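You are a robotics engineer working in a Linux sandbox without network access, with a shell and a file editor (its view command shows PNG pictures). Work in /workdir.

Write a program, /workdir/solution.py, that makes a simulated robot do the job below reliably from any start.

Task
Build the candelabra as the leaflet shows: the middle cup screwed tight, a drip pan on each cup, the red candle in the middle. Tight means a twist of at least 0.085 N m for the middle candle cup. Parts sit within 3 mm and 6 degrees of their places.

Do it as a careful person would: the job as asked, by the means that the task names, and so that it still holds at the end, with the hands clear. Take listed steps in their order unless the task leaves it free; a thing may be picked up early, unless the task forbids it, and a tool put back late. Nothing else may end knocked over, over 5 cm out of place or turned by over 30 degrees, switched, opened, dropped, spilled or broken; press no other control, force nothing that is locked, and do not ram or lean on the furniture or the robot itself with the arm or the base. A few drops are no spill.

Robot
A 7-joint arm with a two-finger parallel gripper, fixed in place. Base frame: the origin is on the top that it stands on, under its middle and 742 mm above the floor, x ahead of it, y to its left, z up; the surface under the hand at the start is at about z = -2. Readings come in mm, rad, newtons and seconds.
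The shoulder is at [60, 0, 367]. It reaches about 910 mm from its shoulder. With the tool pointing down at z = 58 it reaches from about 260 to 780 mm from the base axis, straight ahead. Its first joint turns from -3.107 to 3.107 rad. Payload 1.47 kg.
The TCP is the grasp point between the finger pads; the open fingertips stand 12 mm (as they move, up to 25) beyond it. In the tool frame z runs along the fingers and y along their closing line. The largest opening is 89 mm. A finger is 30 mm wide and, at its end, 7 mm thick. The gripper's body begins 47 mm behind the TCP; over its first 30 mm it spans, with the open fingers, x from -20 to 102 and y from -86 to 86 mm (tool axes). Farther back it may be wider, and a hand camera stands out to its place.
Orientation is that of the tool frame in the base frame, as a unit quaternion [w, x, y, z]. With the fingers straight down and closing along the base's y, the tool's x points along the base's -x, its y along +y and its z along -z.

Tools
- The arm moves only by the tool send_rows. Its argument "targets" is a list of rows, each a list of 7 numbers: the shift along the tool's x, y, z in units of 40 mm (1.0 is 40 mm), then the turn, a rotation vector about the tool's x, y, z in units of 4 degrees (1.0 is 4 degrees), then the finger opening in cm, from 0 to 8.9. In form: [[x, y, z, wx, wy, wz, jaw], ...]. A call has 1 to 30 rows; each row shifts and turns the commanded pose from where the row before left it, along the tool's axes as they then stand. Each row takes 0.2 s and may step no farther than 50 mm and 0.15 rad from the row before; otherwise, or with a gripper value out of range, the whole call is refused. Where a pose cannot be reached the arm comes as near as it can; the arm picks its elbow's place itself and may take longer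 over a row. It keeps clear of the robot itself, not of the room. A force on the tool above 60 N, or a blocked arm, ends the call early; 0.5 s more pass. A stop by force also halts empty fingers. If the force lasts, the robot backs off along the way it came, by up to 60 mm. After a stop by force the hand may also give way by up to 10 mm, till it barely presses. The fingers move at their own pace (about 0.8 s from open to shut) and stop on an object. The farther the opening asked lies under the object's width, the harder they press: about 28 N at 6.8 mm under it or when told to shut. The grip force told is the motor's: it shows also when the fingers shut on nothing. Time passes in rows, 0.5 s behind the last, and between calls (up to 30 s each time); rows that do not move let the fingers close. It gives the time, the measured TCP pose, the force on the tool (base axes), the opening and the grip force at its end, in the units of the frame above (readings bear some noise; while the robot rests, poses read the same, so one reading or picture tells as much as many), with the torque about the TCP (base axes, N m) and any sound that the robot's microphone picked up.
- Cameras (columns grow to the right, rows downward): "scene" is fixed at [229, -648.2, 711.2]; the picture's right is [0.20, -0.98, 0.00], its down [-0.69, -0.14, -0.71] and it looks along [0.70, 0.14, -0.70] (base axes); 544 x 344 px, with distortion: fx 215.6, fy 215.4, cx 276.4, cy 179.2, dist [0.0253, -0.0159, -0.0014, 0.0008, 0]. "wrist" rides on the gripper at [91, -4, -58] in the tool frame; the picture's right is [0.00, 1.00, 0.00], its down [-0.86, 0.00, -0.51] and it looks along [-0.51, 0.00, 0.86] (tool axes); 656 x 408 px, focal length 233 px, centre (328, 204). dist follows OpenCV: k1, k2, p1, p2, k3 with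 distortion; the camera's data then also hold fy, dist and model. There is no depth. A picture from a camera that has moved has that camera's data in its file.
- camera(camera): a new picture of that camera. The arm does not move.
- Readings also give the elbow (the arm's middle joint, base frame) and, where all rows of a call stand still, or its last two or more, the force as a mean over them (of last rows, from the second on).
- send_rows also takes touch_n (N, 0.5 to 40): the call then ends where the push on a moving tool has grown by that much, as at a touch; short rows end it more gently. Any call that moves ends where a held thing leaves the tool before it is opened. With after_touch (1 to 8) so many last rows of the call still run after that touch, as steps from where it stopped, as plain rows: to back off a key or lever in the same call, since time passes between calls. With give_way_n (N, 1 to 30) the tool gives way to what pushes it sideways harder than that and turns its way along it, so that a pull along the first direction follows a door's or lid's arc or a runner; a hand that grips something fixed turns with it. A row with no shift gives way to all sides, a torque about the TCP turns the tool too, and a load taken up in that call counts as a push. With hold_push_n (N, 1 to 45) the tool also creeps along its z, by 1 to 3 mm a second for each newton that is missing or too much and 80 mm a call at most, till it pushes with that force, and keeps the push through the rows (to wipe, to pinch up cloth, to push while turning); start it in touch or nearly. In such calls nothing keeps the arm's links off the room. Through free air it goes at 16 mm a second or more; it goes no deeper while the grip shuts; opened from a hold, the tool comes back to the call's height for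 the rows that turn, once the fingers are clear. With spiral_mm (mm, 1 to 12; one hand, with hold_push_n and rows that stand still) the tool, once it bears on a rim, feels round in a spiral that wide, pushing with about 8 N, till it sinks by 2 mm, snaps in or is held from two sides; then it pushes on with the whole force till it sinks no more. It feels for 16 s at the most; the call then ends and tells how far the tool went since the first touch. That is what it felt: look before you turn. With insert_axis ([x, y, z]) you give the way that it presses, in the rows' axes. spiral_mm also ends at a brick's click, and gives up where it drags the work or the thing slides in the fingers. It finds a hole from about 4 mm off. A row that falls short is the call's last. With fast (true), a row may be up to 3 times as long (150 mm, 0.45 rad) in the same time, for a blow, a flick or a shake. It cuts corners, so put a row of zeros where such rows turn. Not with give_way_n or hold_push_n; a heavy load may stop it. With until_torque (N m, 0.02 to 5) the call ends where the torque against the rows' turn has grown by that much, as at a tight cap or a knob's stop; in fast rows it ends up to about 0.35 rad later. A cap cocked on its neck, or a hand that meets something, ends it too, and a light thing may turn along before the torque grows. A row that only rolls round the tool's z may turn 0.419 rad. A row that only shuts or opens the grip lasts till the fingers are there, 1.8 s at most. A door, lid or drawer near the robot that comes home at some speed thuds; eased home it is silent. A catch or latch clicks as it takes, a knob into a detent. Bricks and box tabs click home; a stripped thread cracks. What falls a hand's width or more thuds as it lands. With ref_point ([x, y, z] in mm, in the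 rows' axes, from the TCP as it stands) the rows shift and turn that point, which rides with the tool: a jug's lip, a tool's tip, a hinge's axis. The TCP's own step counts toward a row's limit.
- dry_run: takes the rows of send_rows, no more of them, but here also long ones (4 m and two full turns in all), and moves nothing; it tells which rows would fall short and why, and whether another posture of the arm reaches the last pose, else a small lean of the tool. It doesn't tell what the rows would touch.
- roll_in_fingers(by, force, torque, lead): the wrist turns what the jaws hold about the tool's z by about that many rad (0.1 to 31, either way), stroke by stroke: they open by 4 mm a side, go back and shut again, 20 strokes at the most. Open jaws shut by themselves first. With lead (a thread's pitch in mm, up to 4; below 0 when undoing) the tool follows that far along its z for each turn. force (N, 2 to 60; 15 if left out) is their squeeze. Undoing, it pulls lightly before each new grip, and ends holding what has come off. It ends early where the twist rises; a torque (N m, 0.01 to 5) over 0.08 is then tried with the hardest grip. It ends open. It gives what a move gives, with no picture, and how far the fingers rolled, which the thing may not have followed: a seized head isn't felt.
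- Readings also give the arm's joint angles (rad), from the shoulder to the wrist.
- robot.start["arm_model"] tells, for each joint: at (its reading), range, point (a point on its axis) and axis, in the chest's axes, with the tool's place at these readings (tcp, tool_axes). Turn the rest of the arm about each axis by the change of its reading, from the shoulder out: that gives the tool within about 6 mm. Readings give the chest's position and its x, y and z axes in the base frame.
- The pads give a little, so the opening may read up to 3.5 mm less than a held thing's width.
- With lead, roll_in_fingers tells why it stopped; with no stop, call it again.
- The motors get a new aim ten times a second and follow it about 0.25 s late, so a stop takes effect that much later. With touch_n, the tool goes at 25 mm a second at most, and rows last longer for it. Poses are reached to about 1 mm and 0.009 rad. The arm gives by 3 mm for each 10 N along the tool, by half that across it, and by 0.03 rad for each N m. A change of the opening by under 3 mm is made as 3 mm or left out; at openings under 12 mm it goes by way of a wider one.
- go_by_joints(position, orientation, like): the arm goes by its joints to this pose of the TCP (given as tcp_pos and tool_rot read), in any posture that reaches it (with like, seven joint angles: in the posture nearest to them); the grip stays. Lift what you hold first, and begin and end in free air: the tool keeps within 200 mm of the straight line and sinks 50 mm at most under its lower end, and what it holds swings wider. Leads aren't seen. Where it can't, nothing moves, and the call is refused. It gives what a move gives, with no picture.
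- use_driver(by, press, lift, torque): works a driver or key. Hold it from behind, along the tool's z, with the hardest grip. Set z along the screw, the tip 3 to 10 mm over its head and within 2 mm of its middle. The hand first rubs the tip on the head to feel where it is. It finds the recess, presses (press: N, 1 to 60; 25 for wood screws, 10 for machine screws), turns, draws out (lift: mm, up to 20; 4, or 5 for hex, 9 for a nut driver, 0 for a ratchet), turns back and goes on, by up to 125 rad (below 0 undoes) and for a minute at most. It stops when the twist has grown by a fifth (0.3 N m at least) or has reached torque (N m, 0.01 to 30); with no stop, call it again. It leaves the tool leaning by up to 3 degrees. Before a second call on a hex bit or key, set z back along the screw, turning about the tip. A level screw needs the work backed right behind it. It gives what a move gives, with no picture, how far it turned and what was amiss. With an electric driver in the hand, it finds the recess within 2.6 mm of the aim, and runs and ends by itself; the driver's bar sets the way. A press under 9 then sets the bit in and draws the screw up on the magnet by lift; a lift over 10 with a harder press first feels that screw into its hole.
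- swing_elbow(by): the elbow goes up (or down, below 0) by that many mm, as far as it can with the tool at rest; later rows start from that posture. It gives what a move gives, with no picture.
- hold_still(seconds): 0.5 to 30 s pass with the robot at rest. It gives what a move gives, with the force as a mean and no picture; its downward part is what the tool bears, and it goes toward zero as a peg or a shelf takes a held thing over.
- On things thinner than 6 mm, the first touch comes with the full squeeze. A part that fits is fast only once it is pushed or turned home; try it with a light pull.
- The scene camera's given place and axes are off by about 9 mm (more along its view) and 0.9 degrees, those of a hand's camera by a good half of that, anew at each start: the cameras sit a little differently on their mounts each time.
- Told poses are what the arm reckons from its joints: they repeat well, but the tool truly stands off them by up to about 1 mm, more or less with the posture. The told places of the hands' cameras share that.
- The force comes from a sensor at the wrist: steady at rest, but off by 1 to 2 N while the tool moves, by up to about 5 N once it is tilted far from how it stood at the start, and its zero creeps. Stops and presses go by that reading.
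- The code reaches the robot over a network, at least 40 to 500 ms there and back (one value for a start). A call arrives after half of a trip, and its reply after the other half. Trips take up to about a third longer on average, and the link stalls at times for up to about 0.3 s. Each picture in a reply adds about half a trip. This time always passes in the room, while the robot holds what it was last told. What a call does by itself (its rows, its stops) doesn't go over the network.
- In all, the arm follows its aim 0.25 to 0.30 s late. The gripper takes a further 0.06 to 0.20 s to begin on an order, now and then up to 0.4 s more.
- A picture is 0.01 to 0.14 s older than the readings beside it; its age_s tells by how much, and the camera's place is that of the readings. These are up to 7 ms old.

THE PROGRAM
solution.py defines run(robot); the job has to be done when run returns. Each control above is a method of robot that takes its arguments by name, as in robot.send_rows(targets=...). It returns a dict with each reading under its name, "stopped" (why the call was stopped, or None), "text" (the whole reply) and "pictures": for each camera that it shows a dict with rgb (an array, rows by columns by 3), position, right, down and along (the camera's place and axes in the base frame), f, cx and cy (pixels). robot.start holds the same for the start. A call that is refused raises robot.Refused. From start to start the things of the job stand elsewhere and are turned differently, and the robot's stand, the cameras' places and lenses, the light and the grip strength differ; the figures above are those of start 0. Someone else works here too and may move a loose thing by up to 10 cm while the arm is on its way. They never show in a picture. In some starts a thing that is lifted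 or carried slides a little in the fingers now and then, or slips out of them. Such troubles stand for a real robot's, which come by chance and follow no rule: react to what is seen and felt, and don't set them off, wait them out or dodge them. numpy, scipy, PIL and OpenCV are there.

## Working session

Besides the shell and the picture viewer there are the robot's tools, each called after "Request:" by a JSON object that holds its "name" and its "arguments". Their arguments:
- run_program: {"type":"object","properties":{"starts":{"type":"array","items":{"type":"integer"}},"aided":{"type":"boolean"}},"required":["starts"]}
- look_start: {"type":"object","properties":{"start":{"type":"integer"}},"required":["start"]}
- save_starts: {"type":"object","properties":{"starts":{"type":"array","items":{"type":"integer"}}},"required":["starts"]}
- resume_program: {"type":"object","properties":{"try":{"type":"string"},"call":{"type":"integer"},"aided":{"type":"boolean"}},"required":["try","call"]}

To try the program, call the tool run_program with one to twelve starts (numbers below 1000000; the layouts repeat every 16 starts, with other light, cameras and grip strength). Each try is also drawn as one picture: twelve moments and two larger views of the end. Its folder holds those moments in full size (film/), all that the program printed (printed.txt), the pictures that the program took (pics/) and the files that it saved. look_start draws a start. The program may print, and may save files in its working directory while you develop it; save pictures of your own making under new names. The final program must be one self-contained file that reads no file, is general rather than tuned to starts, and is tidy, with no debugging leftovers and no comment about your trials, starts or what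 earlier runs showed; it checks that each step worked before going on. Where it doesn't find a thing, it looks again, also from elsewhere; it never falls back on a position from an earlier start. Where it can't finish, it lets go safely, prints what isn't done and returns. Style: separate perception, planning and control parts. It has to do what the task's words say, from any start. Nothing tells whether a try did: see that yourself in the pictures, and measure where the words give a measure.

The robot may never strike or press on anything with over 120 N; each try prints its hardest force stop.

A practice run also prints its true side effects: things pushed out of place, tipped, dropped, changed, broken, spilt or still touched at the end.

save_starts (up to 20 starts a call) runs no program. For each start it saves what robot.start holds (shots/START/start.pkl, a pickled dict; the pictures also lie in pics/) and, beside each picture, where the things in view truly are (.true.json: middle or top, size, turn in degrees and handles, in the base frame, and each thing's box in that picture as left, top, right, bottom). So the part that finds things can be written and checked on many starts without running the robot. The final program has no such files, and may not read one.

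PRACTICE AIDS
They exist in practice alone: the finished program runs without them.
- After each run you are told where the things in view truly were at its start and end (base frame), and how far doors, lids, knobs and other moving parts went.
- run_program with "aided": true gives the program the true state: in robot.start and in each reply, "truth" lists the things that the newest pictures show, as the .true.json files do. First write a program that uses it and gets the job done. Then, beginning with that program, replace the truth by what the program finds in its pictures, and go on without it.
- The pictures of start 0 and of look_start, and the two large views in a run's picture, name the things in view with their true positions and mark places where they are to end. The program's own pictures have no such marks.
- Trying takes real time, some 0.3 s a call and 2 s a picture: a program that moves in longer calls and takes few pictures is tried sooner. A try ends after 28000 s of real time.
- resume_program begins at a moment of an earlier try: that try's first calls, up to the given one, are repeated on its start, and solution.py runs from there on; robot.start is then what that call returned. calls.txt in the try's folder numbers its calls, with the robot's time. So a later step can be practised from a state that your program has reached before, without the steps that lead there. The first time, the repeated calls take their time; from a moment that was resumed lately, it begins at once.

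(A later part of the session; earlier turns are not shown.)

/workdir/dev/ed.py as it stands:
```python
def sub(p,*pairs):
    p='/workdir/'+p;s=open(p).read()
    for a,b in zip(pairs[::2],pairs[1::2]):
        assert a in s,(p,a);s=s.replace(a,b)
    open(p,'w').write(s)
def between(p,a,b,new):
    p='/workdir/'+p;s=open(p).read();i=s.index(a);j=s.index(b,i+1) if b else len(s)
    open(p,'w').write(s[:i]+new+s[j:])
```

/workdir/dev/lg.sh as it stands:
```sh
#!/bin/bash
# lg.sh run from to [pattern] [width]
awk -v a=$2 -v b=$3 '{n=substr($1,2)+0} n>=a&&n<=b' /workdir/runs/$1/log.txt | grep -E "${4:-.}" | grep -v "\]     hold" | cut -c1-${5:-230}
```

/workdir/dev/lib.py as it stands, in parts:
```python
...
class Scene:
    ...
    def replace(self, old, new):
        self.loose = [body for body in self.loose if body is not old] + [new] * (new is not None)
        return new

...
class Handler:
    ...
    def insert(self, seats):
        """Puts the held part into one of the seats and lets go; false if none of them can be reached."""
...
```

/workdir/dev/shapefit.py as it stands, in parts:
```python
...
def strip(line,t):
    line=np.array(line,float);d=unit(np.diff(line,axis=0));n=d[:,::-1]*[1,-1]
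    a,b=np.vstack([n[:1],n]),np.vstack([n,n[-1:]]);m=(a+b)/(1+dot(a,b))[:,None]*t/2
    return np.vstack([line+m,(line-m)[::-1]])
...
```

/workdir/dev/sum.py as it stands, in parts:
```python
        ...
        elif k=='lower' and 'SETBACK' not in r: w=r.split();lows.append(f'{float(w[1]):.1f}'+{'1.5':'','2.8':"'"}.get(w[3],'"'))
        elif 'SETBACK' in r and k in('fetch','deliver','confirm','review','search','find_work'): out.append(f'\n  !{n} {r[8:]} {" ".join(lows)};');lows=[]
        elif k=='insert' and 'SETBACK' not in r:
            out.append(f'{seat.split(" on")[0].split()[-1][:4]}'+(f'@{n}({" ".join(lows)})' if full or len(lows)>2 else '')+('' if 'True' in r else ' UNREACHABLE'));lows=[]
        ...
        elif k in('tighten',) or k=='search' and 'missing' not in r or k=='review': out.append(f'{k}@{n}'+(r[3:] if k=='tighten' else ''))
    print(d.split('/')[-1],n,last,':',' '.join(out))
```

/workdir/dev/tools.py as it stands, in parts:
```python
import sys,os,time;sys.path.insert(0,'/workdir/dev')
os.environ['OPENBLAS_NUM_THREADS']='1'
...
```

Request:
{"name": "run_program", "arguments": {"starts": [1,2,3,5,8,9,10,11,12,13,14,15], "aided": true}}

```text
start 1: the program ran to its end; ended at 1032 s after 596 calls; force stops 0; side effects: candle cup is still touched; picture: runs/024_start1/film.png
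truly, at the start (base frame, mm): candelabra foot middle [508.0, -61.0, 59.0], turned 134.0 degrees; wooden column middle [368.0, 47.0, 14.0], turned 4.0 degrees; brass hub middle [595.0, 63.0, 8.0], turned 71.0 degrees; candle arm middle [678.0, -77.0, 24.0], turned -131.0 degrees; candle arm middle [500.0, -286.0, 24.0], turned -23.0 degrees; candle arm middle [710.0, -350.0, 24.0], turned -117.0 degrees; candle arm middle [582.0, -372.0, 24.0], turned -63.0 degrees; flanged wooden collar middle [831.0, -250.0, 8.0], turned 12.0 degrees; drip pan middle [527.0, 163.0, 1.0], turned -27.0 degrees; green candle middle [243.0, 114.0, 50.0], turned -51.0 degrees; drip pan middle [450.0, 217.0, 1.0], turned 161.0 degrees; green candle middle [269.0, 80.0, 50.0], turned 13.0 degrees; drip pan middle [395.0, 280.0, 1.0], turned 136.0 degrees; green candle middle [192.0, 183.0, 50.0], turned 76.0 degrees; drip pan middle [424.0, 79.0, 1.0], turned 67.0 degrees; green candle middle [294.0, 45.0, 50.0], turned -149.0 degrees
truly, at the end (base frame, mm): candelabra foot middle [509.0, -61.0, 59.0], turned 134.0 degrees; wooden column middle [510.0, -61.0, 29.0], turned -16.0 degrees; brass hub middle [510.0, -61.0, 62.0], turned 44.0 degrees; candle arm middle [549.0, -102.0, 77.0], turned -46.0 degrees; candle arm middle [551.0, -22.0, 77.0], turned 44.0 degrees; candle arm middle [469.0, -100.0, 79.0], turned -136.0 degrees; candle arm middle [471.0, -20.0, 79.0], turned 134.0 degrees; flanged wooden collar middle [510.0, -61.0, 97.0], turned 43.0 degrees; drip pan middle [527.0, 163.0, 1.0], turned -27.0 degrees; green candle middle [243.0, 114.0, 50.0], turned -51.0 degrees; drip pan middle [450.0, 217.0, 1.0], turned 161.0 degrees; green candle middle [269.0, 80.0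, 50.0], turned 13.0 degrees; drip pan middle [395.0, 280.0, 1.0], turned 136.0 degrees; green candle middle [192.0, 183.0, 50.0], turned 76.0 degrees; drip pan middle [424.0, 79.0, 1.0], turned 67.0 degrees; green candle middle [294.0, 45.0, 50.0], turned -149.0 degrees
 there is no free way for the arm.
Trying again: there is no free way for the arm.
Trying again: there is no free way for the arm.
Trying again: there is no free way for the arm.
Trying again: there is no free way for the arm.
Trying again: there is no free way for the arm.
Trying again: there is no free way for the arm.
Trying again: there is no free way for the arm.
Trying again: there is no free way for the arm.
Trying again: there is no free way for the arm.
Trying again: there is no free way for the arm.
Trying again: there is no free way for the arm.
Trying again: there is no free way for the arm.
Trying again: there is no free way for the arm.
Trying again: there is no free way for the arm.
Trying again: there is no free way for the arm.
Trying again: there is no free way for the arm.
Trying again: there is no free way for the arm.
Trying again: there is no free way for the arm.
Trying again: there is no free way for the arm.
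Trying again: there is no free way for the arm.
Trying again: there is no free way for the arm.
Trying again: there is no free way for the arm.
Trying again: there is no free way for the arm.
Trying again: there is no free way for the arm.
Trying again: there is no free way for the arm.
Trying again: there is no free way for the arm.
Trying again: there is no free way for the arm.
Trying again: there is no free way for the arm.
Trying again: there is no free way for the arm.
Trying again: there is no free way for the arm.
Trying again: there is no free way for the arm.
Trying again: there is no free way for the arm.
Trying again: there is no free way for the arm.
Trying again: there is no free way for the arm.
Trying again: there is no free way for the arm.
Trying again: there is no free way for the arm.
Trying again: there is no free way for the arm.
Trying again: there is no free way for the arm.
Trying again: there is no free way for the arm.
Trying again: there is no free way for the arm.
Stopped: too many tries have failed. Not done: middle cup, drip pan on the first arm, drip pan on the second arm, drip pan on the third arm, drip pan on the fourth arm, drip pan on the middle cup, green candle on the first arm, green candle on the second arm, green candle on the third arm, green candle on the fourth arm, red candle on the middle cup.
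Trying again: there is no free way for the arm.
Trying again: there is no free way for the arm.
Trying again: there is no free way for the arm.
Trying again: there is no free way for the arm.

start 2: the program ran to its end; ended at 2084 s after 1112 calls; force stops 0; side effects: none; picture: runs/024_start2/film.png
truly, at the start (base frame, mm): candelabra foot middle [325.0, -273.0, 61.0], turned 176.0 degrees; wooden column middle [506.0, -549.0, 17.0], turned 15.0 degrees; brass hub middle [520.0, -369.0, 10.0], turned -179.0 degrees; candle arm middle [213.0, -643.0, 23.0], turned 118.0 degrees; candle arm middle [322.0, -673.0, 26.0], turned -151.0 degrees; candle arm middle [518.0, -620.0, 6.0], turned 168.0 degrees; candle arm middle [243.0, -410.0, 26.0], turned 57.0 degrees; flanged wooden collar middle [458.0, -260.0, 11.0], turned 175.0 degrees; drip pan middle [523.0, -163.0, 4.0], turned -21.0 degrees; green candle middle [252.0, -96.0, 53.0], turned 178.0 degrees; drip pan middle [466.0, -46.0, 4.0], turned 121.0 degrees; green candle middle [251.0, 33.0, 53.0], turned -34.0 degrees; drip pan middle [483.0, 96.0, 4.0], turned -137.0 degrees; green candle middle [250.0, 76.0, 53.0], turned 45.0 degrees; drip pan middle [446.0, -182.0, 4.0], turned -102.0 degrees; green candle middle [252.0, -53.0, 53.0], turned -157.0 degrees
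truly, at the end (base frame, mm): candelabra foot middle [378.0, -351.0, 61.0], turned 156.0 degrees; wooden column middle [378.0, -351.0, 31.0], turned -17.0 degrees; brass hub middle [378.0, -351.0, 65.0], turned 156.0 degrees; candle arm middle [402.0, -300.0, 79.0], turned 66.0 degrees; candle arm middle [328.0, -327.0, 82.0], turned 156.0 degrees; candle arm middle [356.0, -402.0, 82.0], turned -114.0 degrees; candle arm middle [430.0, -374.0, 79.0], turned -24.0 degrees; flanged wooden collar middle [378.0, -351.0, 100.0], turned 152.0 degrees; drip pan middle [344.0, -430.0, 112.0], turned -58.0 degrees; green candle middle [301.0, -313.0, 143.0], turned 162.0 degrees; drip pan middle [378.0, -352.0, 150.0], turned 41.0 degrees; green candle middle [460.0, -387.0, 140.0], turned -97.0 degrees; drip pan middle [415.0, -272.0, 108.0], turned 171.0 degrees; green candle middle [417.0, -271.0, 140.0], turned -106.0 degrees; drip pan middle [301.0, -314.0, 112.0], turned -15.0 degrees; green candle middle [344.0, -431.0, 143.0], turned -171.0 degrees
Trying again: the candelabra is not where it was.
The candelabra is built, and each part was seen to sit in its place.

start 3: the program ran to its end; ended at 2752 s after 1372 calls; force stops 0; side effects: none; picture: runs/024_start3/film.png
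truly, at the start (base frame, mm): candelabra foot middle [509.0, 61.0, 63.0], turned 60.0 degrees; wooden column middle [505.0, 248.0, 15.0], turned -97.0 degrees; brass hub middle [713.0, 90.0, 8.0], turned 77.0 degrees; candle arm middle [725.0, -167.0, 29.0], turned 94.0 degrees; candle arm middle [573.0, -90.0, 25.0], turned 178.0 degrees; candle arm middle [829.0, 45.0, 25.0], turned -62.0 degrees; candle arm middle [582.0, -175.0, 25.0], turned 133.0 degrees; flanged wooden collar middle [393.0, 414.0, 9.0], turned -15.0 degrees; drip pan middle [360.0, 0.0, 1.0], turned -121.0 degrees; green candle middle [244.0, 143.0, 54.0], turned 58.0 degrees; drip pan middle [421.0, 265.0, 1.0], turned 137.0 degrees; green candle middle [282.0, 118.0, 54.0], turned -125.0 degrees; drip pan middle [342.0, 351.0, 1.0], turned 80.0 degrees; green candle middle [166.0, 194.0, 54.0], turned 29.0 degrees; drip pan middle [361.0, 186.0, 1.0], turned -96.0 degrees; green candle middle [321.0, 93.0, 54.0], turned 80.0 degrees
truly, at the end (base frame, mm): 
e is no way to take the drip pan.
Trying again: there is no way to take the drip pan.
Trying again: there is no way to take the drip pan.
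Trying again: there is no way to take the drip pan.
Trying again: there is no way to take the drip pan.
Trying again: there is no way to take the drip pan.
Trying again: there is no way to take the drip pan.
Trying again: there is no way to take the drip pan.
Trying again: there is no way to take the drip pan.
Trying again: there is no way to take the drip pan.
Trying again: there is no way to take the drip pan.
Trying again: there is no way to take the drip pan.
Trying again: there is no way to take the drip pan.
Trying again: there is no way to take the drip pan.
Trying again: there is no way to take the drip pan.
Trying again: there is no way to take the drip pan.
Trying again: there is no way to take the drip pan.
Trying again: there is no way to take the drip pan.
Trying again: there is no way to take the drip pan.
Trying again: there is no way to take the drip pan.
Trying again: there is no way to take the drip pan.
Trying again: there is no way to take the drip pan.
Trying again: there is no way to take the drip pan.
Trying again: there is no way to take the drip pan.
Trying again: there is no way to take the drip pan.
Trying again: there is no way to take the drip pan.
Trying again: there is no way to take the drip pan.
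Trying again: there is no way to take the drip pan.
Trying again: there is no way to take the drip pan.
Trying again: there is no way to take the drip pan.
Trying again: there is no way to take the drip pan.
Trying again: there is no way to take the drip pan.
Trying again: there is no way to take the drip pan.
Trying again: there is no way to take the drip pan.
Trying again: there is no way to take the drip pan.
Trying again: there is no way to take the drip pan.
Trying again: there is no way to take the drip pan.
Trying again: there is no way to take the drip pan.
Trying again: there is no way to take the drip pan.
Trying again: there is no way to take the drip pan.
Trying again: there is no way to take the drip pan.
Trying again: there is no way to take the drip pan.
Trying again: there is no way to take the drip pan.
Trying again: there is no way to take the drip pan.
Stopped: too many tries have failed. Not done: drip pan on the third arm, green candle on the first arm, green candle on the second arm, green candle on the third arm, green candle on the fourth arm, red candle on the middle cup.

start 5: the program ran to its end; ended at 3019 s after 1476 calls; force stops 0; side effects: none; picture: runs/024_start5/film.png
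truly, at the start (base frame, mm): candelabra foot middle [393.0, 397.0, 56.0], turned 99.0 degrees; wooden column middle [756.0, 245.0, 12.0], turned 81.0 degrees; brass hub middle [268.0, 536.0, 5.0], turned -83.0 degrees; candle arm middle [763.0, 462.0, 21.0], turned 121.0 degrees; candle arm middle [674.0, 204.0, 21.0], turned -17.0 degrees; candle arm middle [544.0, 510.0, 21.0], turned 38.0 degrees; candle arm middle [647.0, 304.0, 29.0], turned -108.0 degrees; flanged wooden collar middle [395.0, 260.0, 6.0], turned 175.0 degrees; drip pan middle [436.0, 489.0, -1.0], turned 108.0 degrees; green candle middle [135.0, 261.0, 48.0], turned 161.0 degrees; drip pan middle [238.0, 333.0, -1.0], turned -166.0 degrees; green candle middle [92.0, 262.0, 48.0], turned -57.0 degrees; drip pan middle [63.0, 432.0, -1.0], turned -57.0 degrees; green candle middle [49.0, 263.0, 48.0], turned -102.0 degrees; drip pan middle [480.0, 224.0, -1.0], turned 131.0 degrees; green candle middle [177.0, 260.0, 48.0], turned -4.0 degrees
truly, at the end (base frame, mm): candelabra foot middle [393.0, 396.0, 56.0], turned 79.0 degrees; wooden column middle [393.0, 396.0, 26.0], turned 125.0 degrees; brass hub middle [393.0, 396.0, 59.0], turned -101.0 degrees; candle arm middle [448.0, 385.0, 74.0], turned -11.0 degrees; candle arm middle [338.0, 407.0, 76.0], turned 169.0 degrees; candle arm middle [404.0, 451.0, 76.0], turned 79.0 degrees; candle arm middle [382.0, 341.0, 74.0], turned -101.0 degrees; flanged wooden collar middle [393.0, 396.0, 94.0], turned -100.0 degrees; drip pan middle [411.0, 480.0, 107.0], turned 58.0 degrees; green candle middle [309.0, 411.0, 138.0], turned 159.0 degrees; drip pan middle [394.0, 396.0, 145.0], turned -49.0 degrees; green candle middle [480.0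, 377.0, 134.0], turned -121.0 degrees; drip pan middle [376.0, 311.0, 103.0], turned -129.0 degrees; green candle middle [377.0, 309.0, 134.0], turned -49.0 degrees; drip pan middle [480.0, 378.0, 103.0], turned 149.0 degrees; green candle middle [412.0, 480.0, 138.0], turned 11.0 degrees
Trying again: the drip pan left the fingers.
Trying again: the drip pan was moved.
Trying again: the arm does not bear on its seat.
Trying again: the arm left the fingers.
Trying again: the middle cup left the fingers.
Trying again: the middle cup left the fingers.
Trying again: the candelabra is not where it was.
The candelabra is built, and each part was seen to sit in its place.

start 8: the program ran to its end; ended at 2234 s after 1194 calls; force stops 0; side effects: none; picture: runs/024_start8/film.png
truly, at the start (base frame, mm): candelabra foot middle [539.0, -79.0, 68.0], turned 133.0 degrees; wooden column middle [576.0, -224.0, 18.0], turned 126.0 degrees; brass hub middle [450.0, -231.0, 11.0], turned 125.0 degrees; candle arm middle [810.0, -62.0, 29.0], turned 147.0 degrees; candle arm middle [791.0, -318.0, 29.0], turned 29.0 degrees; candle arm middle [664.0, -161.0, 29.0], turned -133.0 degrees; candle arm middle [583.0, -330.0, 29.0], turned -53.0 degrees; flanged wooden collar middle [573.0, 66.0, 12.0], turned -146.0 degrees; drip pan middle [452.0, 5.0, 4.0], turned -46.0 degrees; green candle middle [328.0, -32.0, 59.0], turned -80.0 degrees; drip pan middle [494.0, 65.0, 4.0], turned 96.0 degrees; green candle middle [285.0, -11.0, 59.0], turned 88.0 degrees; drip pan middle [327.0, 212.0, 4.0], turned -7.0 degrees; green candle middle [372.0, -53.0, 59.0], turned -48.0 degrees; drip pan middle [647.0, -16.0, 4.0], turned 3.0 degrees; green candle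 middle [415.0, -74.0, 59.0], turned -144.0 degrees
truly, at the end (base frame, mm): candelabra foot middle [526.0, -139.0, 68.0], turned 108.0 degrees; wooden column middle [526.0, -139.0, 35.0], turned 80.0 degrees; brass hub middle [526.0, -139.0, 72.0], turned 18.0 degrees; candle arm middle [547.0, -199.0, 89.0], turned -72.0 degrees; candle arm middle [506.0, -79.0, 92.0], turned 108.0 degrees; candle arm middle [587.0, -119.0, 89.0], turned 18.0 degrees; candle arm middle [466.0, -160.0, 91.0], turned -162.0 degrees; flanged wooden collar middle [526.0, -139.0, 112.0], turned -150.0 degrees; drip pan middle [496.0, -46.0, 126.0], turned -87.0 degrees; green candle middle [434.0, -172.0, 161.0], turned -103.0 degrees; drip pan middle [435.0, -171.0, 126.0], turned 46.0 degrees; green candle middle [622.0, -109.0, 157.0], turned 35.0 degrees; drip pan middle [621.0, -108.0, 122.0], turned -71.0 degrees; green candle middle [497.0, -46.0, 161.0], turned -36.0 degrees; drip pan middle [526.0, -139.0, 169.0], turned -162.0 degrees; green candle middle [560.0, -234.0, 157.0], turned -154.0 degrees
Trying again: the arm has turned in the fingers.
Trying again: the candelabra is not where it was.
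The candelabra is built, and each part was seen to sit in its place.

start 9: the program ran to its end; ended at 2068 s after 1098 calls; force stops 0; side effects: none; picture: runs/024_start9/film.png
truly, at the start (base frame, mm): candelabra foot middle [461.0, 29.0, 57.0], turned 135.0 degrees; wooden column middle [586.0, -40.0, 13.0], turned 14.0 degrees; brass hub middle [653.0, 129.0, 6.0], turned -68.0 degrees; candle arm middle [770.0, 34.0, 22.0], turned 177.0 degrees; candle arm middle [750.0, -137.0, 5.0], turned 55.0 degrees; candle arm middle [596.0, -234.0, 22.0], turned -34.0 degrees; candle arm middle [433.0, -115.0, 22.0], turned 179.0 degrees; flanged wooden collar middle [703.0, 62.0, 7.0], turned 37.0 degrees; drip pan middle [415.0, 256.0, 0.0], turned -18.0 degrees; green candle middle [242.0, 146.0, 49.0], turned 55.0 degrees; drip pan middle [379.0, 309.0, 0.0], turned 158.0 degrees; green candle middle [205.0, 168.0, 49.0], turned -38.0 degrees; drip pan middle [288.0, 357.0, 0.0], turned -80.0 degrees; green candle middle [168.0, 191.0, 49.0], turned 13.0 degrees; drip pan middle [393.0, 181.0, 0.0], turned -113.0 degrees; green candle middle [279.0, 123.0, 49.0], turned -42.0 degrees
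truly, at the end (base frame, mm): candelabra foot middle [461.0, 29.0, 57.0], turned 122.0 degrees; wooden column middle [461.0, 29.0, 27.0], turned -55.0 degrees; brass hub middle [461.0, 29.0, 61.0], turned -58.0 degrees; candle arm middle [431.0, 77.0, 78.0], turned 122.0 degrees; candle arm middle [413.0, -1.0, 78.0], turned -148.0 degrees; candle arm middle [509.0, 59.0, 76.0], turned 32.0 degrees; candle arm middle [492.0, -19.0, 76.0], turned -58.0 degrees; flanged wooden collar middle [461.0, 29.0, 96.0], turned 64.0 degrees; drip pan middle [416.0, 103.0, 109.0], turned -66.0 degrees; green candle middle [388.0, -19.0, 140.0], turned 20.0 degrees; drip pan middle [510.0, -45.0, 105.0], turned 87.0 degrees; green candle middle [416.0, 103.0, 140.0], turned -11.0 degrees; drip pan middle [389.0, -18.0, 108.0], turned -150.0 degrees; green candle middle [510.0, -46.0, 136.0], turned 0.0 degrees; drip pan middle [460.0, 29.0, 147.0], turned 72.0 degrees; green candle middle [537.0, 76.0, 136.0], turned 171.0 degrees
Trying again: the candelabra is not where it was.
The candelabra is built, and each part was seen to sit in its place.

start 10: the program ran to its end; ended at 2195 s after 1100 calls; force stops 0; side effects: none; picture: runs/024_start10/film.png
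truly, at the start (base frame, mm): candelabra foot middle [473.0, 346.0, 62.0], turned -158.0 degrees; wooden column middle [478.0, 219.0, 14.0], turned 153.0 degrees; brass hub middle [310.0, 408.0, 7.0], turned 62.0 degrees; candle arm middle [670.0, 527.0, 2.0], turned -66.0 degrees; candle arm middle [738.0, 188.0, 24.0], turned -164.0 degrees; candle arm middle [550.0, 517.0, 21.0], turned -33.0 degrees; candle arm middle [615.0, 201.0, 24.0], turned 158.0 degrees; flanged wooden collar middle [359.0, 516.0, 7.0], turned 8.0 degrees; drip pan middle [243.0, 500.0, 0.0], turned -2.0 degrees; green candle middle [152.0, 278.0, 53.0], turned 169.0 degrees; drip pan middle [216.0, 398.0, 0.0], turned -150.0 degrees; green candle middle [106.0, 274.0, 53.0], turned 116.0 degrees; drip pan middle [56.0, 449.0, 0.0], turned -28.0 degrees; green candle middle [59.0, 270.0, 53.0], turned 113.0 degrees; drip pan middle [398.0, 220.0, 0.0], turned -35.0 degrees; green candle middle [246.0, 287.0, 53.0], turned 67.0 degrees
truly, at the end (base frame, mm): candelabra foot middle [474.0, 346.0, 62.0], turned -175.0 degrees; wooden column middle [474.0, 346.0, 30.0], turned 136.0 degrees; brass hub middle [474.0, 346.0, 66.0], turned -175.0 degrees; candle arm middle [536.0, 351.0, 82.0], turned 5.0 degrees; candle arm middle [413.0, 342.0, 85.0], turned -175.0 degrees; candle arm middle [480.0, 285.0, 84.0], turned -85.0 degrees; candle arm middle [470.0, 408.0, 82.0], turned 95.0 degrees; flanged wooden collar middle [475.0, 346.0, 105.0], turned 2.0 degrees; drip pan middle [484.0, 252.0, 118.0], turned -38.0 degrees; green candle middle [469.0, 444.0, 148.0], turned 38.0 degrees; drip pan middle [571.0, 355.0, 114.0], turned 145.0 degrees; green candle middle [381.0, 341.0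, 152.0], turned 39.0 degrees; drip pan middle [468.0, 443.0, 114.0], turned -69.0 degrees; green candle middle [484.0, 253.0, 152.0], turned 65.0 degrees; drip pan middle [474.0, 346.0, 159.0], turned -113.0 degrees; green candle middle [572.0, 356.0, 148.0], turned 59.0 degrees
Trying again: a part is not where it was.
Trying again: the candelabra is not where it was.
The candelabra is built, and each part was seen to sit in its place.

start 11: the program ran to its end; ended at 1946 s after 1077 calls; force stops 0; side effects: none; picture: runs/024_start11/film.png
truly, at the start (base frame, mm): candelabra foot middle [455.0, -108.0, 68.0], turned -135.0 degrees; wooden column middle [624.0, -30.0, 20.0], turned 140.0 degrees; brass hub middle [558.0, 27.0, 14.0], turned 150.0 degrees; candle arm middle [716.0, -230.0, 33.0], turned 175.0 degrees; candle arm middle [826.0, -216.0, 30.0], turned 121.0 degrees; candle arm middle [692.0, -373.0, 30.0], turned -174.0 degrees; candle arm middle [540.0, -376.0, 30.0], turned 95.0 degrees; flanged wooden collar middle [499.0, -297.0, 14.0], turned 161.0 degrees; drip pan middle [413.0, 52.0, 7.0], turned -5.0 degrees; green candle middle [292.0, 25.0, 59.0], turned 105.0 degrees; drip pan middle [454.0, 219.0, 7.0], turned 124.0 degrees; green candle middle [236.0, 97.0, 59.0], turned 180.0 degrees; drip pan middle [389.0, 270.0, 7.0], turned -79.0 degrees; green candle middle [208.0, 133.0, 59.0], turned -37.0 degrees; drip pan middle [450.0, 136.0, 7.0], turned 20.0 degrees; green candle middle [319.0, -11.0, 59.0], turned -118.0 degrees
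truly, at the end (base frame, mm): candelabra foot middle [455.0, -108.0, 68.0], turned -138.0 degrees; wooden column middle [455.0, -108.0, 36.0], turned -166.0 degrees; brass hub middle [455.0, -108.0, 71.0], turned 42.0 degrees; candle arm middle [415.0, -62.0, 87.0], turned 132.0 degrees; candle arm middle [495.0, -152.0, 89.0], turned -48.0 degrees; candle arm middle [410.0, -147.0, 89.0], turned -138.0 degrees; candle arm middle [500.0, -68.0, 87.0], turned 42.0 degrees; flanged wooden collar middle [455.0, -107.0, 109.0], turned 176.0 degrees; drip pan middle [455.0, -108.0, 162.0], turned -42.0 degrees; green candle middle [393.0, -36.0, 151.0], turned 95.0 degrees; drip pan middle [394.0, -37.0, 118.0], turned 92.0 degrees; green candle middle [386.0, -167.0, 155.0], turned -161.0 degrees; drip pan middle [525.0, -45.0, 118.0], turned -121.0 degrees; green candle middle [525.0, -43.0, 151.0], turned -83.0 degrees; drip pan middle [386.0, -167.0, 122.0], turned -34.0 degrees; green candle middle [517.0, -175.0, 155.0], turned 120.0 degrees
Trying again: the column was moved.
The candelabra is built, and each part was seen to sit in its place.

start 12: the program ran to its end; ended at 2315 s after 1140 calls; force stops 0; side effects: none; picture: runs/024_start12/film.png
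truly, at the start (base frame, mm): candelabra foot middle [558.0, -4.0, 66.0], turned -127.0 degrees; wooden column middle [407.0, -6.0, 20.0], turned 53.0 degrees; brass hub middle [649.0, 40.0, 13.0], turned -76.0 degrees; candle arm middle [872.0, -67.0, 30.0], turned -34.0 degrees; candle arm middle [864.0, -184.0, 26.0], turned 47.0 degrees; candle arm middle [587.0, -344.0, 30.0], turned 161.0 degrees; candle arm middle [772.0, -265.0, 30.0], turned -14.0 degrees; flanged wooden collar middle [557.0, -158.0, 14.0], turned 94.0 degrees; drip pan middle [491.0, 96.0, 6.0], turned -20.0 degrees; green candle middle [280.0, 137.0, 57.0], turned -56.0 degrees; drip pan middle [423.0, 145.0, 6.0], turned 73.0 degrees; green candle middle [312.0, 105.0, 57.0], turned -7.0 degrees; drip pan middle [294.0, 306.0, 6.0], turned 52.0 degrees; green candle middle [216.0, 199.0, 57.0], turned -180.0 degrees; drip pan middle [604.0, 148.0, 6.0], turned 76.0 degrees; green candle middle [344.0, 74.0, 57.0], turned -67.0 degrees
truly, at the end (base frame, mm): candelabra foot middle [560.0, -3.0, 66.0], turned -145.0 degrees; wooden column middle [560.0, -3.0, 35.0], turned -4.0 degrees; brass hub middle [560.0, -3.0, 70.0], turned -145.0 degrees; candle arm middle [608.0, 31.0, 85.0], turned 35.0 degrees; candle arm middle [594.0, -51.0, 88.0], turned -55.0 degrees; candle arm middle [512.0, -37.0, 88.0], turned -145.0 degrees; candle arm middle [526.0, 45.0, 85.0], turned 125.0 degrees; flanged wooden collar middle [560.0, -3.0, 107.0], turned 101.0 degrees; drip pan middle [635.0, 51.0, 116.0], turned -13.0 degrees; green candle middle [486.0, -54.0, 152.0], turned -84.0 degrees; drip pan middle [613.0, -76.0, 119.0], turned 40.0 degrees; green candle middle [635.0, 52.0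, 148.0], turned -116.0 degrees; drip pan middle [486.0, -55.0, 119.0], turned 64.0 degrees; green candle middle [613.0, -76.0, 152.0], turned -137.0 degrees; drip pan middle [560.0, -4.0, 159.0], turned 176.0 degrees; green candle middle [508.0, 74.0, 148.0], turned -106.0 degrees
Trying again: the candelabra is not where it was.
The candelabra is built, and each part was seen to sit in its place.

start 13: the program ran to its end; ended at 1777 s after 955 calls; force stops 0; side effects: candle cup was dropped, not set down; picture: runs/024_start13/film.png
truly, at the start (base frame, mm): candelabra foot middle [376.0, 361.0, 60.0], turned -178.0 degrees; wooden column middle [435.0, 487.0, 13.0], turned 125.0 degrees; brass hub middle [375.0, 530.0, 6.0], turned 133.0 degrees; candle arm middle [723.0, 285.0, 2.0], turned 160.0 degrees; candle arm middle [681.0, 212.0, 23.0], turned 31.0 degrees; candle arm middle [813.0, 379.0, 20.0], turned -126.0 degrees; candle arm middle [548.0, 316.0, 23.0], turned 72.0 degrees; flanged wooden collar middle [539.0, 411.0, 7.0], turned -167.0 degrees; drip pan middle [491.0, 505.0, -1.0], turned 66.0 degrees; green candle middle [193.0, 261.0, 51.0], turned 5.0 degrees; drip pan middle [286.0, 475.0, -1.0], turned -155.0 degrees; green candle middle [107.0, 291.0, 51.0], turned 75.0 degrees; drip pan middle [44.0, 501.0, -1.0], turned 66.0 degrees; green candle middle [64.0, 307.0, 51.0], turned 115.0 degrees; drip pan middle [246.0, 369.0, -1.0], turned 36.0 degrees; green candle middle [236.0, 246.0, 51.0], turned -20.0 degrees
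truly, at the end (base frame, mm): candelabra foot middle [315.0, 442.0, 60.0], turned -143.0 degrees; wooden column middle [315.0, 442.0, 29.0], turned -99.0 degrees; brass hub middle [315.0, 442.0, 64.0], turned 36.0 degrees; candle arm middle [350.0, 394.0, 82.0], turned -54.0 degrees; candle arm middle [280.0, 491.0, 80.0], turned 126.0 degrees; candle arm middle [267.0, 408.0, 82.0], turned -144.0 degrees; candle arm middle [364.0, 478.0, 80.0], turned 36.0 degrees; flanged wooden collar middle [316.0, 443.0, 102.0], turned -132.0 degrees; drip pan middle [491.0, 505.0, -1.0], turned 66.0 degrees; green candle middle [193.0, 261.0, 51.0], turned 5.0 degrees; drip pan middle [73.0, 449.0, -1.0], turned 20.0 degrees; green candle middle [107.0, 291.0, 51.0], turned 75.0 degrees; drip pan middle [8.0, 488.0, -1.0], turned 28.0 degrees; green candle middle [64.0, 307.0, 51.0], turned 115.0 degrees; drip pan middle [37.0, 558.0, -1.0], turned 102.0 degrees; green candle middle [236.0, 246.0, 51.0], turned -20.0 degrees
Trying again: a part is not where it was.
Trying again: the part did not come to bear on the table.
Trying again: the middle cup did not screw home.
Trying again: the candelabra is not where it was.
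Trying again: the middle cup left the fingers.
Stopped: row 1 steps farther than a row can; nothing moved. Not done: middle cup, drip pan on the first arm, drip pan on the second arm, drip pan on the third arm, drip pan on the fourth arm, drip pan on the middle cup, green candle on the first arm, green candle on the second arm, green candle on the third arm, green candle on the fourth arm, red candle on the middle cup.

start 14: the program ran to its end; ended at 2199 s after 1179 calls; force stops 0; side effects: none; picture: runs/024_start14/film.png
truly, at the start (base frame, mm): candelabra foot middle [523.0, -1.0, 73.0], turned -137.0 degrees; wooden column middle [727.0, 102.0, 22.0], turned -41.0 degrees; brass hub middle [643.0, 139.0, 15.0], turned 160.0 degrees; candle arm middle [830.0, -103.0, 33.0], turned 74.0 degrees; candle arm middle [635.0, -273.0, 33.0], turned -44.0 degrees; candle arm middle [474.0, 227.0, 33.0], turned 146.0 degrees; candle arm middle [577.0, -73.0, 10.0], turned 19.0 degrees; flanged wooden collar middle [420.0, -56.0, 15.0], turned -127.0 degrees; drip pan middle [383.0, 154.0, 7.0], turned -46.0 degrees; green candle middle [273.0, 124.0, 64.0], turned 173.0 degrees; drip pan middle [394.0, 303.0, 7.0], turned 137.0 degrees; green candle middle [234.0, 156.0, 64.0], turned 8.0 degrees; drip pan middle [259.0, 379.0, 7.0], turned 108.0 degrees; green candle middle [196.0, 187.0, 64.0], turned 25.0 degrees; drip pan middle [235.0, 50.0, 7.0], turned 65.0 degrees; green candle middle [350.0, 62.0, 64.0], turned 53.0 degrees
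truly, at the end (base frame, mm): candelabra foot middle [523.0, -1.0, 73.0], turned -138.0 degrees; wooden column middle [524.0, -1.0, 39.0], turned -86.0 degrees; brass hub middle [523.0, -1.0, 78.0], turned 42.0 degrees; candle arm middle [475.0, -44.0, 97.0], turned -138.0 degrees; candle arm middle [571.0, 44.0, 94.0], turned 42.0 degrees; candle arm middle [479.0, 48.0, 94.0], turned 132.0 degrees; candle arm middle [567.0, -48.0, 97.0], turned -48.0 degrees; flanged wooden collar middle [523.0, 0.0, 118.0], turned -147.0 degrees; drip pan middle [449.0, -68.0, 132.0], turned -75.0 degrees; green candle middle [592.0, -73.0, 168.0], turned 4.0 degrees; drip pan middle [591.0, -75.0, 132.0], turned 77.0 degrees; green candle middle [455.0, 77.0, 164.0], turned -50.0 degrees; drip pan middle [599.0, 68.0, 128.0], turned 13.0 degrees; green candle middle [599.0, 70.0, 164.0], turned -17.0 degrees; drip pan middle [523.0, -1.0, 176.0], turned 126.0 degrees; green candle middle [449.0, -66.0, 168.0], turned 63.0 degrees
Trying again: a part is not where it was.
Trying again: the arm has turned in the fingers.
The candelabra is built, and each part was seen to sit in its place.

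start 15: the program ran to its end; ended at 3124 s after 1477 calls; force stops 0; side effects: candle pan0 was dropped, not set down; picture: runs/024_start15/film.png
truly, at the start (base frame, mm): candelabra foot middle [542.0, 10.0, 61.0], turned 121.0 degrees; wooden column middle [657.0, 110.0, 13.0], turned 164.0 degrees; brass hub middle [541.0, -131.0, 6.0], turned -103.0 degrees; candle arm middle [624.0, -92.0, 19.0], turned 138.0 degrees; candle arm middle [756.0, -250.0, 23.0], turned -80.0 degrees; candle arm middle [664.0, -246.0, 23.0], turned 112.0 degrees; candle arm middle [712.0, 11.0, 23.0], turned -84.0 degrees; flanged wooden collar middle [565.0, 128.0, 6.0], turned -23.0 degrees; drip pan middle [491.0, 149.0, -1.0], turned -137.0 degrees; green candle middle [276.0, 76.0, 51.0], turned -61.0 degrees; drip pan middle [425.0, 264.0, -1.0], turned 172.0 degrees; green candle middle [310.0, 45.0, 51.0], turned 33.0 degrees; drip pan middle [313.0, 278.0, -1.0], turned 65.0 degrees; green candle middle [208.0, 138.0, 51.0], turned 146.0 degrees; drip pan middle [372.0, 125.0, -1.0], turned -169.0 degrees; green candle middle [345.0, 14.0, 51.0], turned -58.0 degrees
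truly, at the end (base frame, mm): candelabra foot middle [542.0, 8.0, 61.0], turned 109.0 degrees; brass hub middle [542.0, 8.0, 64.0], turned 19.0 degrees; candle arm middle [523.0, 65.0, 83.0], turned 109.0 degrees; candle arm middle [485.0, -12.0, 83.0], turned -161.0 degrees; candle arm middle [562.0, -50.0, 80.0], turned -71.0 degrees; candle arm middle [600.0, 27.0, 80.0], turned 19.0 degrees; flanged wooden collar middle [542.0, 7.0, 102.0], turned -47.0 degrees; drip pan middle [532.0, -154.0, -1.0], turned 92.0 degrees; green candle middle [271.0, 80.0, 51.0], turned -60.0 degrees; drip pan middle [633.0, 37.0, 111.0], turned 140.0 degrees; green candle middle [306.0, 49.0, 51.0], turned 34.0 degrees; drip pan middle [513.0, 97.0, 115.0], turned 37.0 degrees; green candle middle [202.0, 141.0, 51.0], turned 146.0 degrees; drip pan middle [541.0, 7.0, 156.0], turned 169.0 degrees; green candle middle [341.0, 19.0, 51.0], turned -57.0 degrees; drip pan middle [573.0, -81.0, 111.0], turned 88.0 degrees
e is no way to take the drip pan.
Trying again: there is no way to take the drip pan.
Trying again: there is no way to take the drip pan.
Trying again: there is no way to take the drip pan.
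Trying again: there is no way to take the drip pan.
Trying again: there is no way to take the drip pan.
Trying again: there is no way to take the drip pan.
Trying again: there is no way to take the drip pan.
Trying again: there is no way to take the drip pan.
Trying again: there is no way to take the drip pan.
Trying again: there is no way to take the drip pan.
Trying again: there is no way to take the drip pan.
Trying again: there is no way to take the drip pan.
Trying again: there is no way to take the drip pan.
Trying again: there is no way to take the drip pan.
Trying again: there is no way to take the drip pan.
Trying again: there is no way to take the drip pan.
Trying again: there is no way to take the drip pan.
Trying again: there is no way to take the drip pan.
Trying again: there is no way to take the drip pan.
Trying again: there is no way to take the drip pan.
Trying again: there is no way to take the drip pan.
Trying again: there is no way to take the drip pan.
Trying again: there is no way to take the drip pan.
Trying again: there is no way to take the drip pan.
Trying again: there is no way to take the drip pan.
Trying again: there is no way to take the drip pan.
Trying again: there is no way to take the drip pan.
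Trying again: there is no way to take the drip pan.
Trying again: there is no way to take the drip pan.
Trying again: there is no way to take the drip pan.
Trying again: there is no way to take the drip pan.
Trying again: there is no way to take the drip pan.
Trying again: there is no way to take the drip pan.
Trying again: there is no way to take the drip pan.
Trying again: there is no way to take the drip pan.
Trying again: there is no way to take the drip pan.
Trying again: there is no way to take the drip pan.
Trying again: there is no way to take the drip pan.
Trying again: there is no way to take the drip pan.
Trying again: there is no way to take the drip pan.
Trying again: there is no way to take the drip pan.
Trying again: there is no way to take the drip pan.
Trying again: there is no way to take the drip pan.
Stopped: too many tries have failed. Not done: drip pan on the first arm, green candle on the first arm, green candle on the second arm, green candle on the third arm, green candle on the fourth arm, red candle on the middle cup.
```

```bash
cd /workdir
python3 - <<'E'
import sys;sys.path.insert(0,'/workdir/dev')
from ed import *
sub('dev/sum.py',"""out.append(f'\\n  !{n} {r[8:]} {" ".join(lows)};');lows=[]""","""(out.append(f'\\n  !{n} {r[8:]} {" ".join(lows)};') if not out or r[8:] not in out[-1] else 0);lows=[]""",
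"print(d.split('/')[-1],n,last,':',' '.join(out))","print(d.split('/')[-1],n,last.split()[0],':',re.sub(r'(\\b\\w+ )\\1+',lambda m:m[1].strip()+f'*{m[0].count(m[1])} ',' '.join(out)+' ').replace('True   ','T '))")
E
python3 dev/sum.py 024
```

```text
024_start1 596 real=921 : 
  !69 a part is not where it was ; review@84 colu@143(94.9 86.6" 86.6" 86.5" 86.7" 82.1" 81.8" 80.4" 80.0" 79.6" 79.5" 79.1" 79.0" 78.1" 88.0 73.2" 70.8" -1.2") hub arm@245(23.7 23.7' -0.4') arm@292(24.6 23.7' -0.4') > arm > arm > coll@567(23.4 23.2" 23.1" 23.0" 23.4 23.3" 23.2" 23.1" 24.2 24.0" 23.5 23.3" 23.3" 23.1" 24.9 24.1" 24.5 23.1" -0.3") 
  !596 there is no free way for the arm ; 
024_start10 1097 real=1818 : colu hub > arm@252(27.0 26.1 -0.6') arm arm@371(27.4 27.9 29.0 28.8 29.1 27.3 0.4') > arm@453(27.3 24.3 2.3' -0.6") coll >-14.0 
  !548 a part is not where it was ; review@561 tighten@603 T cup 
  !637 the candelabra is not where it was ; pan*5 cand*5 
024_start11 1077 real=1677 : 
  !79 the column was moved ; review@92 colu hub > arm UNREACHABLE > arm*2 > arm*2 coll > tighten@596 T cup pan*5 cand*5 
024_start12 1140 real=1917 : colu@110(99.8 90.6" 90.5" 90.3" 90.2" 73.3" 72.8" 72.3" -1.1") hub@174(62.5 62.0" 62.5 62.6" 62.6 0.7") > > arm > arm > arm > arm coll > tighten@649 T cup 
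  !682 the candelabra is not where it was ; pan*3 [797 drip pan on the second arm 2 share=0.76 misfit=0.84 off=[ 0.] pan [842 drip pan on the third arm 2 share=0.86 misfit=0.95 off=[-0.0] pan cand*5 
024_start13 950 real=1659 : 
  !72 a part is not where it was ; review@89 colu hub > 
  !247 the part did not come to bear on the table 24.8; review@264 > arm@320(26.3 27.7 0.1) arm@399(28.4 28.1 28.6 28.5 28.5 27.7 26.8 26.6' 0.5') > arm UNREACHABLE > arm UNREACHABLE > arm > arm@623(25.5 16.8' -0.1") coll@672(24.5 24.0" -0.5") > tighten@770 False   tighten@790 False   tighten@810 False   tighten@830 False   tighten@850 False   
  !853 the middle cup did not screw home 7.4; 
  !863 the candelabra is not where it was ; 
  !879 the middle cup left the fingers ; review@900 review@912 search@912 review@924 search@924 
024_start14 1178 real=1863 : 
  !69 a part is not where it was ; review@88 colu hub > > > arm 
  !392 the arm has turned in the fingers 26.4 18.7' 18.5" 18.3" 19.1" 18.3" 18.2" 18.1" 18.0" 17.5" 16.9" 16.0" 14.5" 1.9"; arm UNREACHABLE > arm > arm > arm coll tighten@693 T cup pan*4 [884 drip pan on the fourth arm 2 share=0.87 misfit=0.91 off=[-1.] pan cand*5 
024_start15 1476 real=2355 : colu hub > arm@257(26.4 25.9 0.1') > arm*2 > arm@462(26.1 22.6' 22.2' 19.4' 15.4" -0.9") coll 
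  !529 the middle cup was moved ; review@544 > tighten@619 T [621 middle cup 1 None] cup 
  !647 the drip pan left the fingers ; review@662 review@691 search@691 review@704 search@704 review@723 search@723 
  !734 there is no way to take the drip pan ; pan 
  !788 there is no way to take the drip pan ; pan 
  !855 there is no way to take the drip pan ; pan 
  !923 there is no way to take the drip pan ; pan 
  !991 there is no way to take the drip pan ; 
024_start2 1110 real=1799 : colu hub arm@221(25.3 24.1 23.5' -0.9') > arm > arm arm@432(23.3 15.2' -0.8") coll@484(23.2 23.1" 23.1" 23.0" 0.1) > > tighten@603 T cup 
  !635 the candelabra is not where it was ; pan*5 cand*2 > cand cand@1047(15.5 14.2" -0.8") cand 
024_start3 1371 real=2101 : colu hub > > arm > arm@370(27.3 26.3 26.1' -0.2') arm@420(23.4 2.0' -0.1") arm@491(26.8 26.4 28.7 28.4 28.9 24.5 0.5') coll > tighten@615 T [617 middle cup 1 share=0.52 misfit=1.49 off=[ 0.13 -0.22  3.56] ] cup pan*2 [705 drip pan on the second arm 2 None] [708 drip pan on the second arm 3 None] [711 drip pan on the second arm 4 None] 
  !711 the drip pan on the second arm does not sit in its place ; review@730 
  !740 there is no way to take the drip pan ; pan 
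  !796 there is no way to take the drip pan ; pan 
  !861 there is no way to take the drip pan ; pan [917 drip pan on the fourth arm 2 share=0.81 misfit=0.95 off=[-1.] 
  !930 there is no way to take the drip pan ; 
024_start5 1475 real=2378 : colu hub > 
  !215 the drip pan left the fingers ; review@229 
  !250 the drip pan was moved ; review@268 > 
  !340 the arm does not bear on its seat 0.6; > > > arm@452(24.0 19.4' -0.4") 
  !479 the arm left the fingers ; review@493 > arm > arm@652(23.7 23.3' 23.5' 24.1 23.5' -0.6') > arm coll 
  !801 the middle cup left the fingers ; review@814 > > 
  !909 the middle cup left the fingers ; review@928 tighten@978 T cup 
  !1011 the candelabra is not where it was ; pan*2 [1081 drip pan on the first arm 2 share=0.84 misfit=0.89 off=[ 0.2] pan*3 cand*3 cand@1403(17.7 16.5" -1.0") cand 
024_start8 1192 real=1899 : colu hub > 
  !268 the arm has turned in the fingers 21.4 8.9" 8.8" 8.7" 9.7" 8.7" 8.5" 8.4" 8.8" 8.7" 8.6" 8.7" 8.7" 8.3"; arm UNREACHABLE >-9.2 arm > arm > arm > arm coll > tighten@691 T cup 
  !724 the candelabra is not where it was ; pan*5 cand*5 
024_start9 1097 real=1868 : colu hub > arm@230(22.4 7.7' -0.1") > arm > arm@411(25.8 26.6 27.1 26.8 27.2 24.5 0.6') > arm@490(23.1 17.2' -0.6") coll > tighten@621 T cup 
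  !653 the candelabra is not where it was ; pan*5 cand*5 
```

```bash
cd /workdir && dev/lg.sh 024_start1 584 596 "pick  -> P|send|\] hold|go_b" 200 | tail -8; echo; dev/lg.sh 024_start15 630 647 "pick  -> P|send|\] hold|go_b|update" 220 | tail -12; echo; dev/lg.sh 024_start3 690 711 "lower|\] hold|view|follow_seat" 200 | head -14; echo;  dev/lg.sh 024_start13 745 792 "roll|send" 400| sed -E 's/\{.by.: (-?[0-9]+)[^}]*\}/\1/' | awk '/roll/{print substr($0,1,200);next}{printf "%s ", $(NF)}'
```

```text
[584]     go_b dq=0.01 dp=0.8 t=1013 p=[653.6  28.8 169.6] F=[0.  1.4 0.8] w=43.2 Tz=0.01   
[585]     go_b dq=0.01 dp=0.6 t=1015 p=[658.2  14.9 166.9] F=[ 0.  -0.1  0.5] w=43.2 Tz=0.0   
[586]     send n=9 sum=[30.53  0.24 70.31] {'touch_n': 4.0} t=1019 p=[657.5  14.4  89.6] F=[0.  0.1 0.2] w=43.2 Tz=0.02   
[589]     send n=8 sum=[12.16 -0.04 27.15] {'touch_n': 4.0} t=1022 p=[657.   14.3  59.7] F=[0.  0.1 0.7] w=43.2 Tz=0.02   
[592]     send n=8 sum=[12.16 -0.03 27.43] {'touch_n': 4.0} t=1026 p=[657.1  14.9  30.6] F=[0.  0.1 0.6] w=43.2 Tz=0.02   
[593]     send n=1 sum=[ 0. -0.  0.]  t=1027 p=[657.1  15.   30.6] F=[0.  0.3 0.7] w=27.3 Tz=0.02   
[594]     send n=15 sum=[-24.16  -0.   -54.92] {'touch_n': 11.0} t=1030 p=[657.6  14.9  90.8] F=[-0.3  0.2 -0.2] w=27.3 Tz=0.03   
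[596] hold 0.76 seen=238 moved [-0.66 -0.03  0.09] deg [ 0.16  0.13 -0.13] <middle cup [647.49  14.47  67.76] s=0.969 tilt=83.6 yaw=2.1 >

[632] update [<drip pan [ 514.21 -172.86   -1.99] s=1.035 tilt=0.2 yaw=9.1 | drip pan err=[ 0.21  0.14 -0.99] tilt=0 yaw=-148.0> [v129 v130] ~] -> <drip pan [ 514.16 -172.88   -1.61] s=1.035 tilt=2.2 yaw=9.2 | drip pan e
[632] pick  -> Pick(cost=1.6 grip=[ 0.  0. 10.] at=[ 0.    0.   28.92] z=[ 0. -0. -1.] x=[1. 0. 0.] way=[ 0.  0. 60.] room=16.0 False seat)  
[633]     send n=1 sum=[ 0. -0. -0.]  t=1364 p=[ 503.1 -173.   101.3] F=[ 0.8  0.3 -0.9] w=62.4 Tz=0.07   
[634]     go_b dq=0.04 dp=0.4 t=1365 p=[ 503.1 -172.5  198.4] F=[ 0.7  0.3 -0.9] w=62.4 Tz=0.06   
[635]     go_b dq=0.01 dp=1.0 t=1367 p=[ 514.  -171.4  188.6] F=[ 0.1  0.1 -0.4] w=62.4 Tz=0.01   
[636]     send n=20 sum=[ -3.93   0.08 107.69] {'touch_n': 4.0} t=1372 p=[ 513.5 -172.3   81.5] F=[ 0.   0.1 -0.4] w=62.4 Tz=0.02   
[639]     send n=8 sum=[-1.1  -0.05 30.31] {'touch_n': 4.0} t=1375 p=[ 513.7 -172.8   50.5] F=[ 0.1  0.2 -0.2] w=62.4 Tz=0.02   
[642]     send n=8 sum=[-1.14 -0.14 29.99] {'touch_n': 4.0} t=1379 p=[ 513.8 -173.    20.9] F=[ 0.3  0.1 -0.3] w=62.4 Tz=0.01   
[643]     send n=1 sum=[ 0.  0. -0.]  t=1380 p=[ 514.  -173.1   21.1] F=[0.6 0.  0.1] w=46.8 Tz=0.01   
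[644]     send n=15 sum=[  2.32   0.31 -59.95] {'touch_n': 11.0} t=1383 p=[ 514.5 -173.3   81. ] F=[ 0.2 -0.1 -0.9] w=46.8 Tz=0.02   
[646] hold 0.81 seen=302 moved [-1.02  0.01  0.12] deg [ 0.04 -2.16  0.22] <drip pan [ 513.89 -173.61   57.88] s=1.035 tilt=0.3 yaw=-21.1 | drip pan err=[-0.11 -0.61 -1.12] tilt=0 yaw=-148.0>
[647]     go_b dq=0.01 dp=0.6 t=1386 p=[ 515.1 -173.3  197. ] F=[ 0.1  0.2 -0.5] w=37.6 Tz=0.02 the held thing left the tool; the commanded pose is now the measured one {'heard': 'thud'} 

[690] hold 0.75 seen=331 moved [-0.34 -0.01  0.28] deg [-0.02 -0.49 -0.09] <drip pan [473.47 138.25 177.38] s=1.036 tilt=1.2 yaw=-1.0 | drip pan err=[ 0.47 -0.75 -0.62] tilt=1 yaw=100.0>
[690] view 146
[690] follow_seat [drip pan on the second arm [v146]] -> True P[473.75 138.13 111.44] 
[693] hold 0.73 seen=330 moved [-0.11 -0.01  0.1 ] deg [ 0.01 -0.19 -0.03] <drip pan [473.37 139.29 133.81] s=1.036 tilt=1.3 yaw=-1.6 | drip pan err=[ 0.37 -0.71 -0.19] tilt=1 yaw=100.0>
[693] view 147
[693] follow_seat [drip pan on the second arm [v147]] -> True P[474.27 138.35 111.43] 
[695] lower  -> 0.61 at 1.5 N dev=[0.93 0.37] rel=[-80.    46.15] 
[697] hold 0.76 seen=294 moved [-0.09 -0.02  0.05] deg [ 0.02 -0.12 -0.08] <drip pan [474.7  138.74 119.57] s=1.036 tilt=1.2 yaw=-1.6 | drip pan err=[-0.3  -0.26 -0.43] tilt=1 yaw=100.0>
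[697] view 148
[702] view 149
[702] follow_seat [drip pan on the second arm [v149]] -> True P[474.2  138.09 111.43] 
[705] view 150
[705] follow_seat [drip pan on the second arm [v149 v150]] -> True P[472.08 137.21 108.25] 
[708] view 151

Tz=0.01 got [750]     roll 15 t=1350 p=[377.3 361.8 157.9] F=[ 0.7 -0.4  0.8] w=44.0 Tz=0.0  {'fingers rolled': 14.992, 'strokes': 6} clock: 1350.0
[751]     roll 15 t=1390 p=[377.8 361.4 157.4] F=[ 0.2 -0.4  1. ] w=28.4 Tz=0.01 the arm has no room for the strokes {'fingers rolled': 4.014, 'strokes': 8} clock: 1390.0
Tz=0.01 Tz=0.01 Tz=0.02 Tz=0.02 Tz=0.02 Tz=0.02 Tz=0.02 Tz=0.02 Tz=0.02 Tz=0.02 Tz=0.02 Tz=0.02 Tz=0.02 Tz=0.02 Tz=0.02 Tz=0.02 Tz=0.02 Tz=0.01 [771]     roll 15 t=1424 p=[377.9 361.4 157.2] F=[ 0.1 -0.6  1.2] w=28.4 Tz=0.02 the arm has no room for the strokes {'fingers rolled': 0.0, 'strokes': 3} clock: 1424.1
Tz=0.02 Tz=0.01 Tz=0.02 Tz=0.01 Tz=0.02 Tz=0.02 Tz=0.01 Tz=0.02 Tz=0.01 Tz=0.01 Tz=0.01 Tz=0.01 Tz=0.01 Tz=0.01 Tz=0.01 Tz=0.01 Tz=0.01 Tz=0.01 [791]     roll 15 t=1456 p=[377.9 361.4 157. ] F=[ 0.3 -0.6  1.2] w=28.4 Tz=0.01 the arm has no room for the strokes {'fingers rolled': 0.0, 'strokes': 3} clock: 1456.4
```

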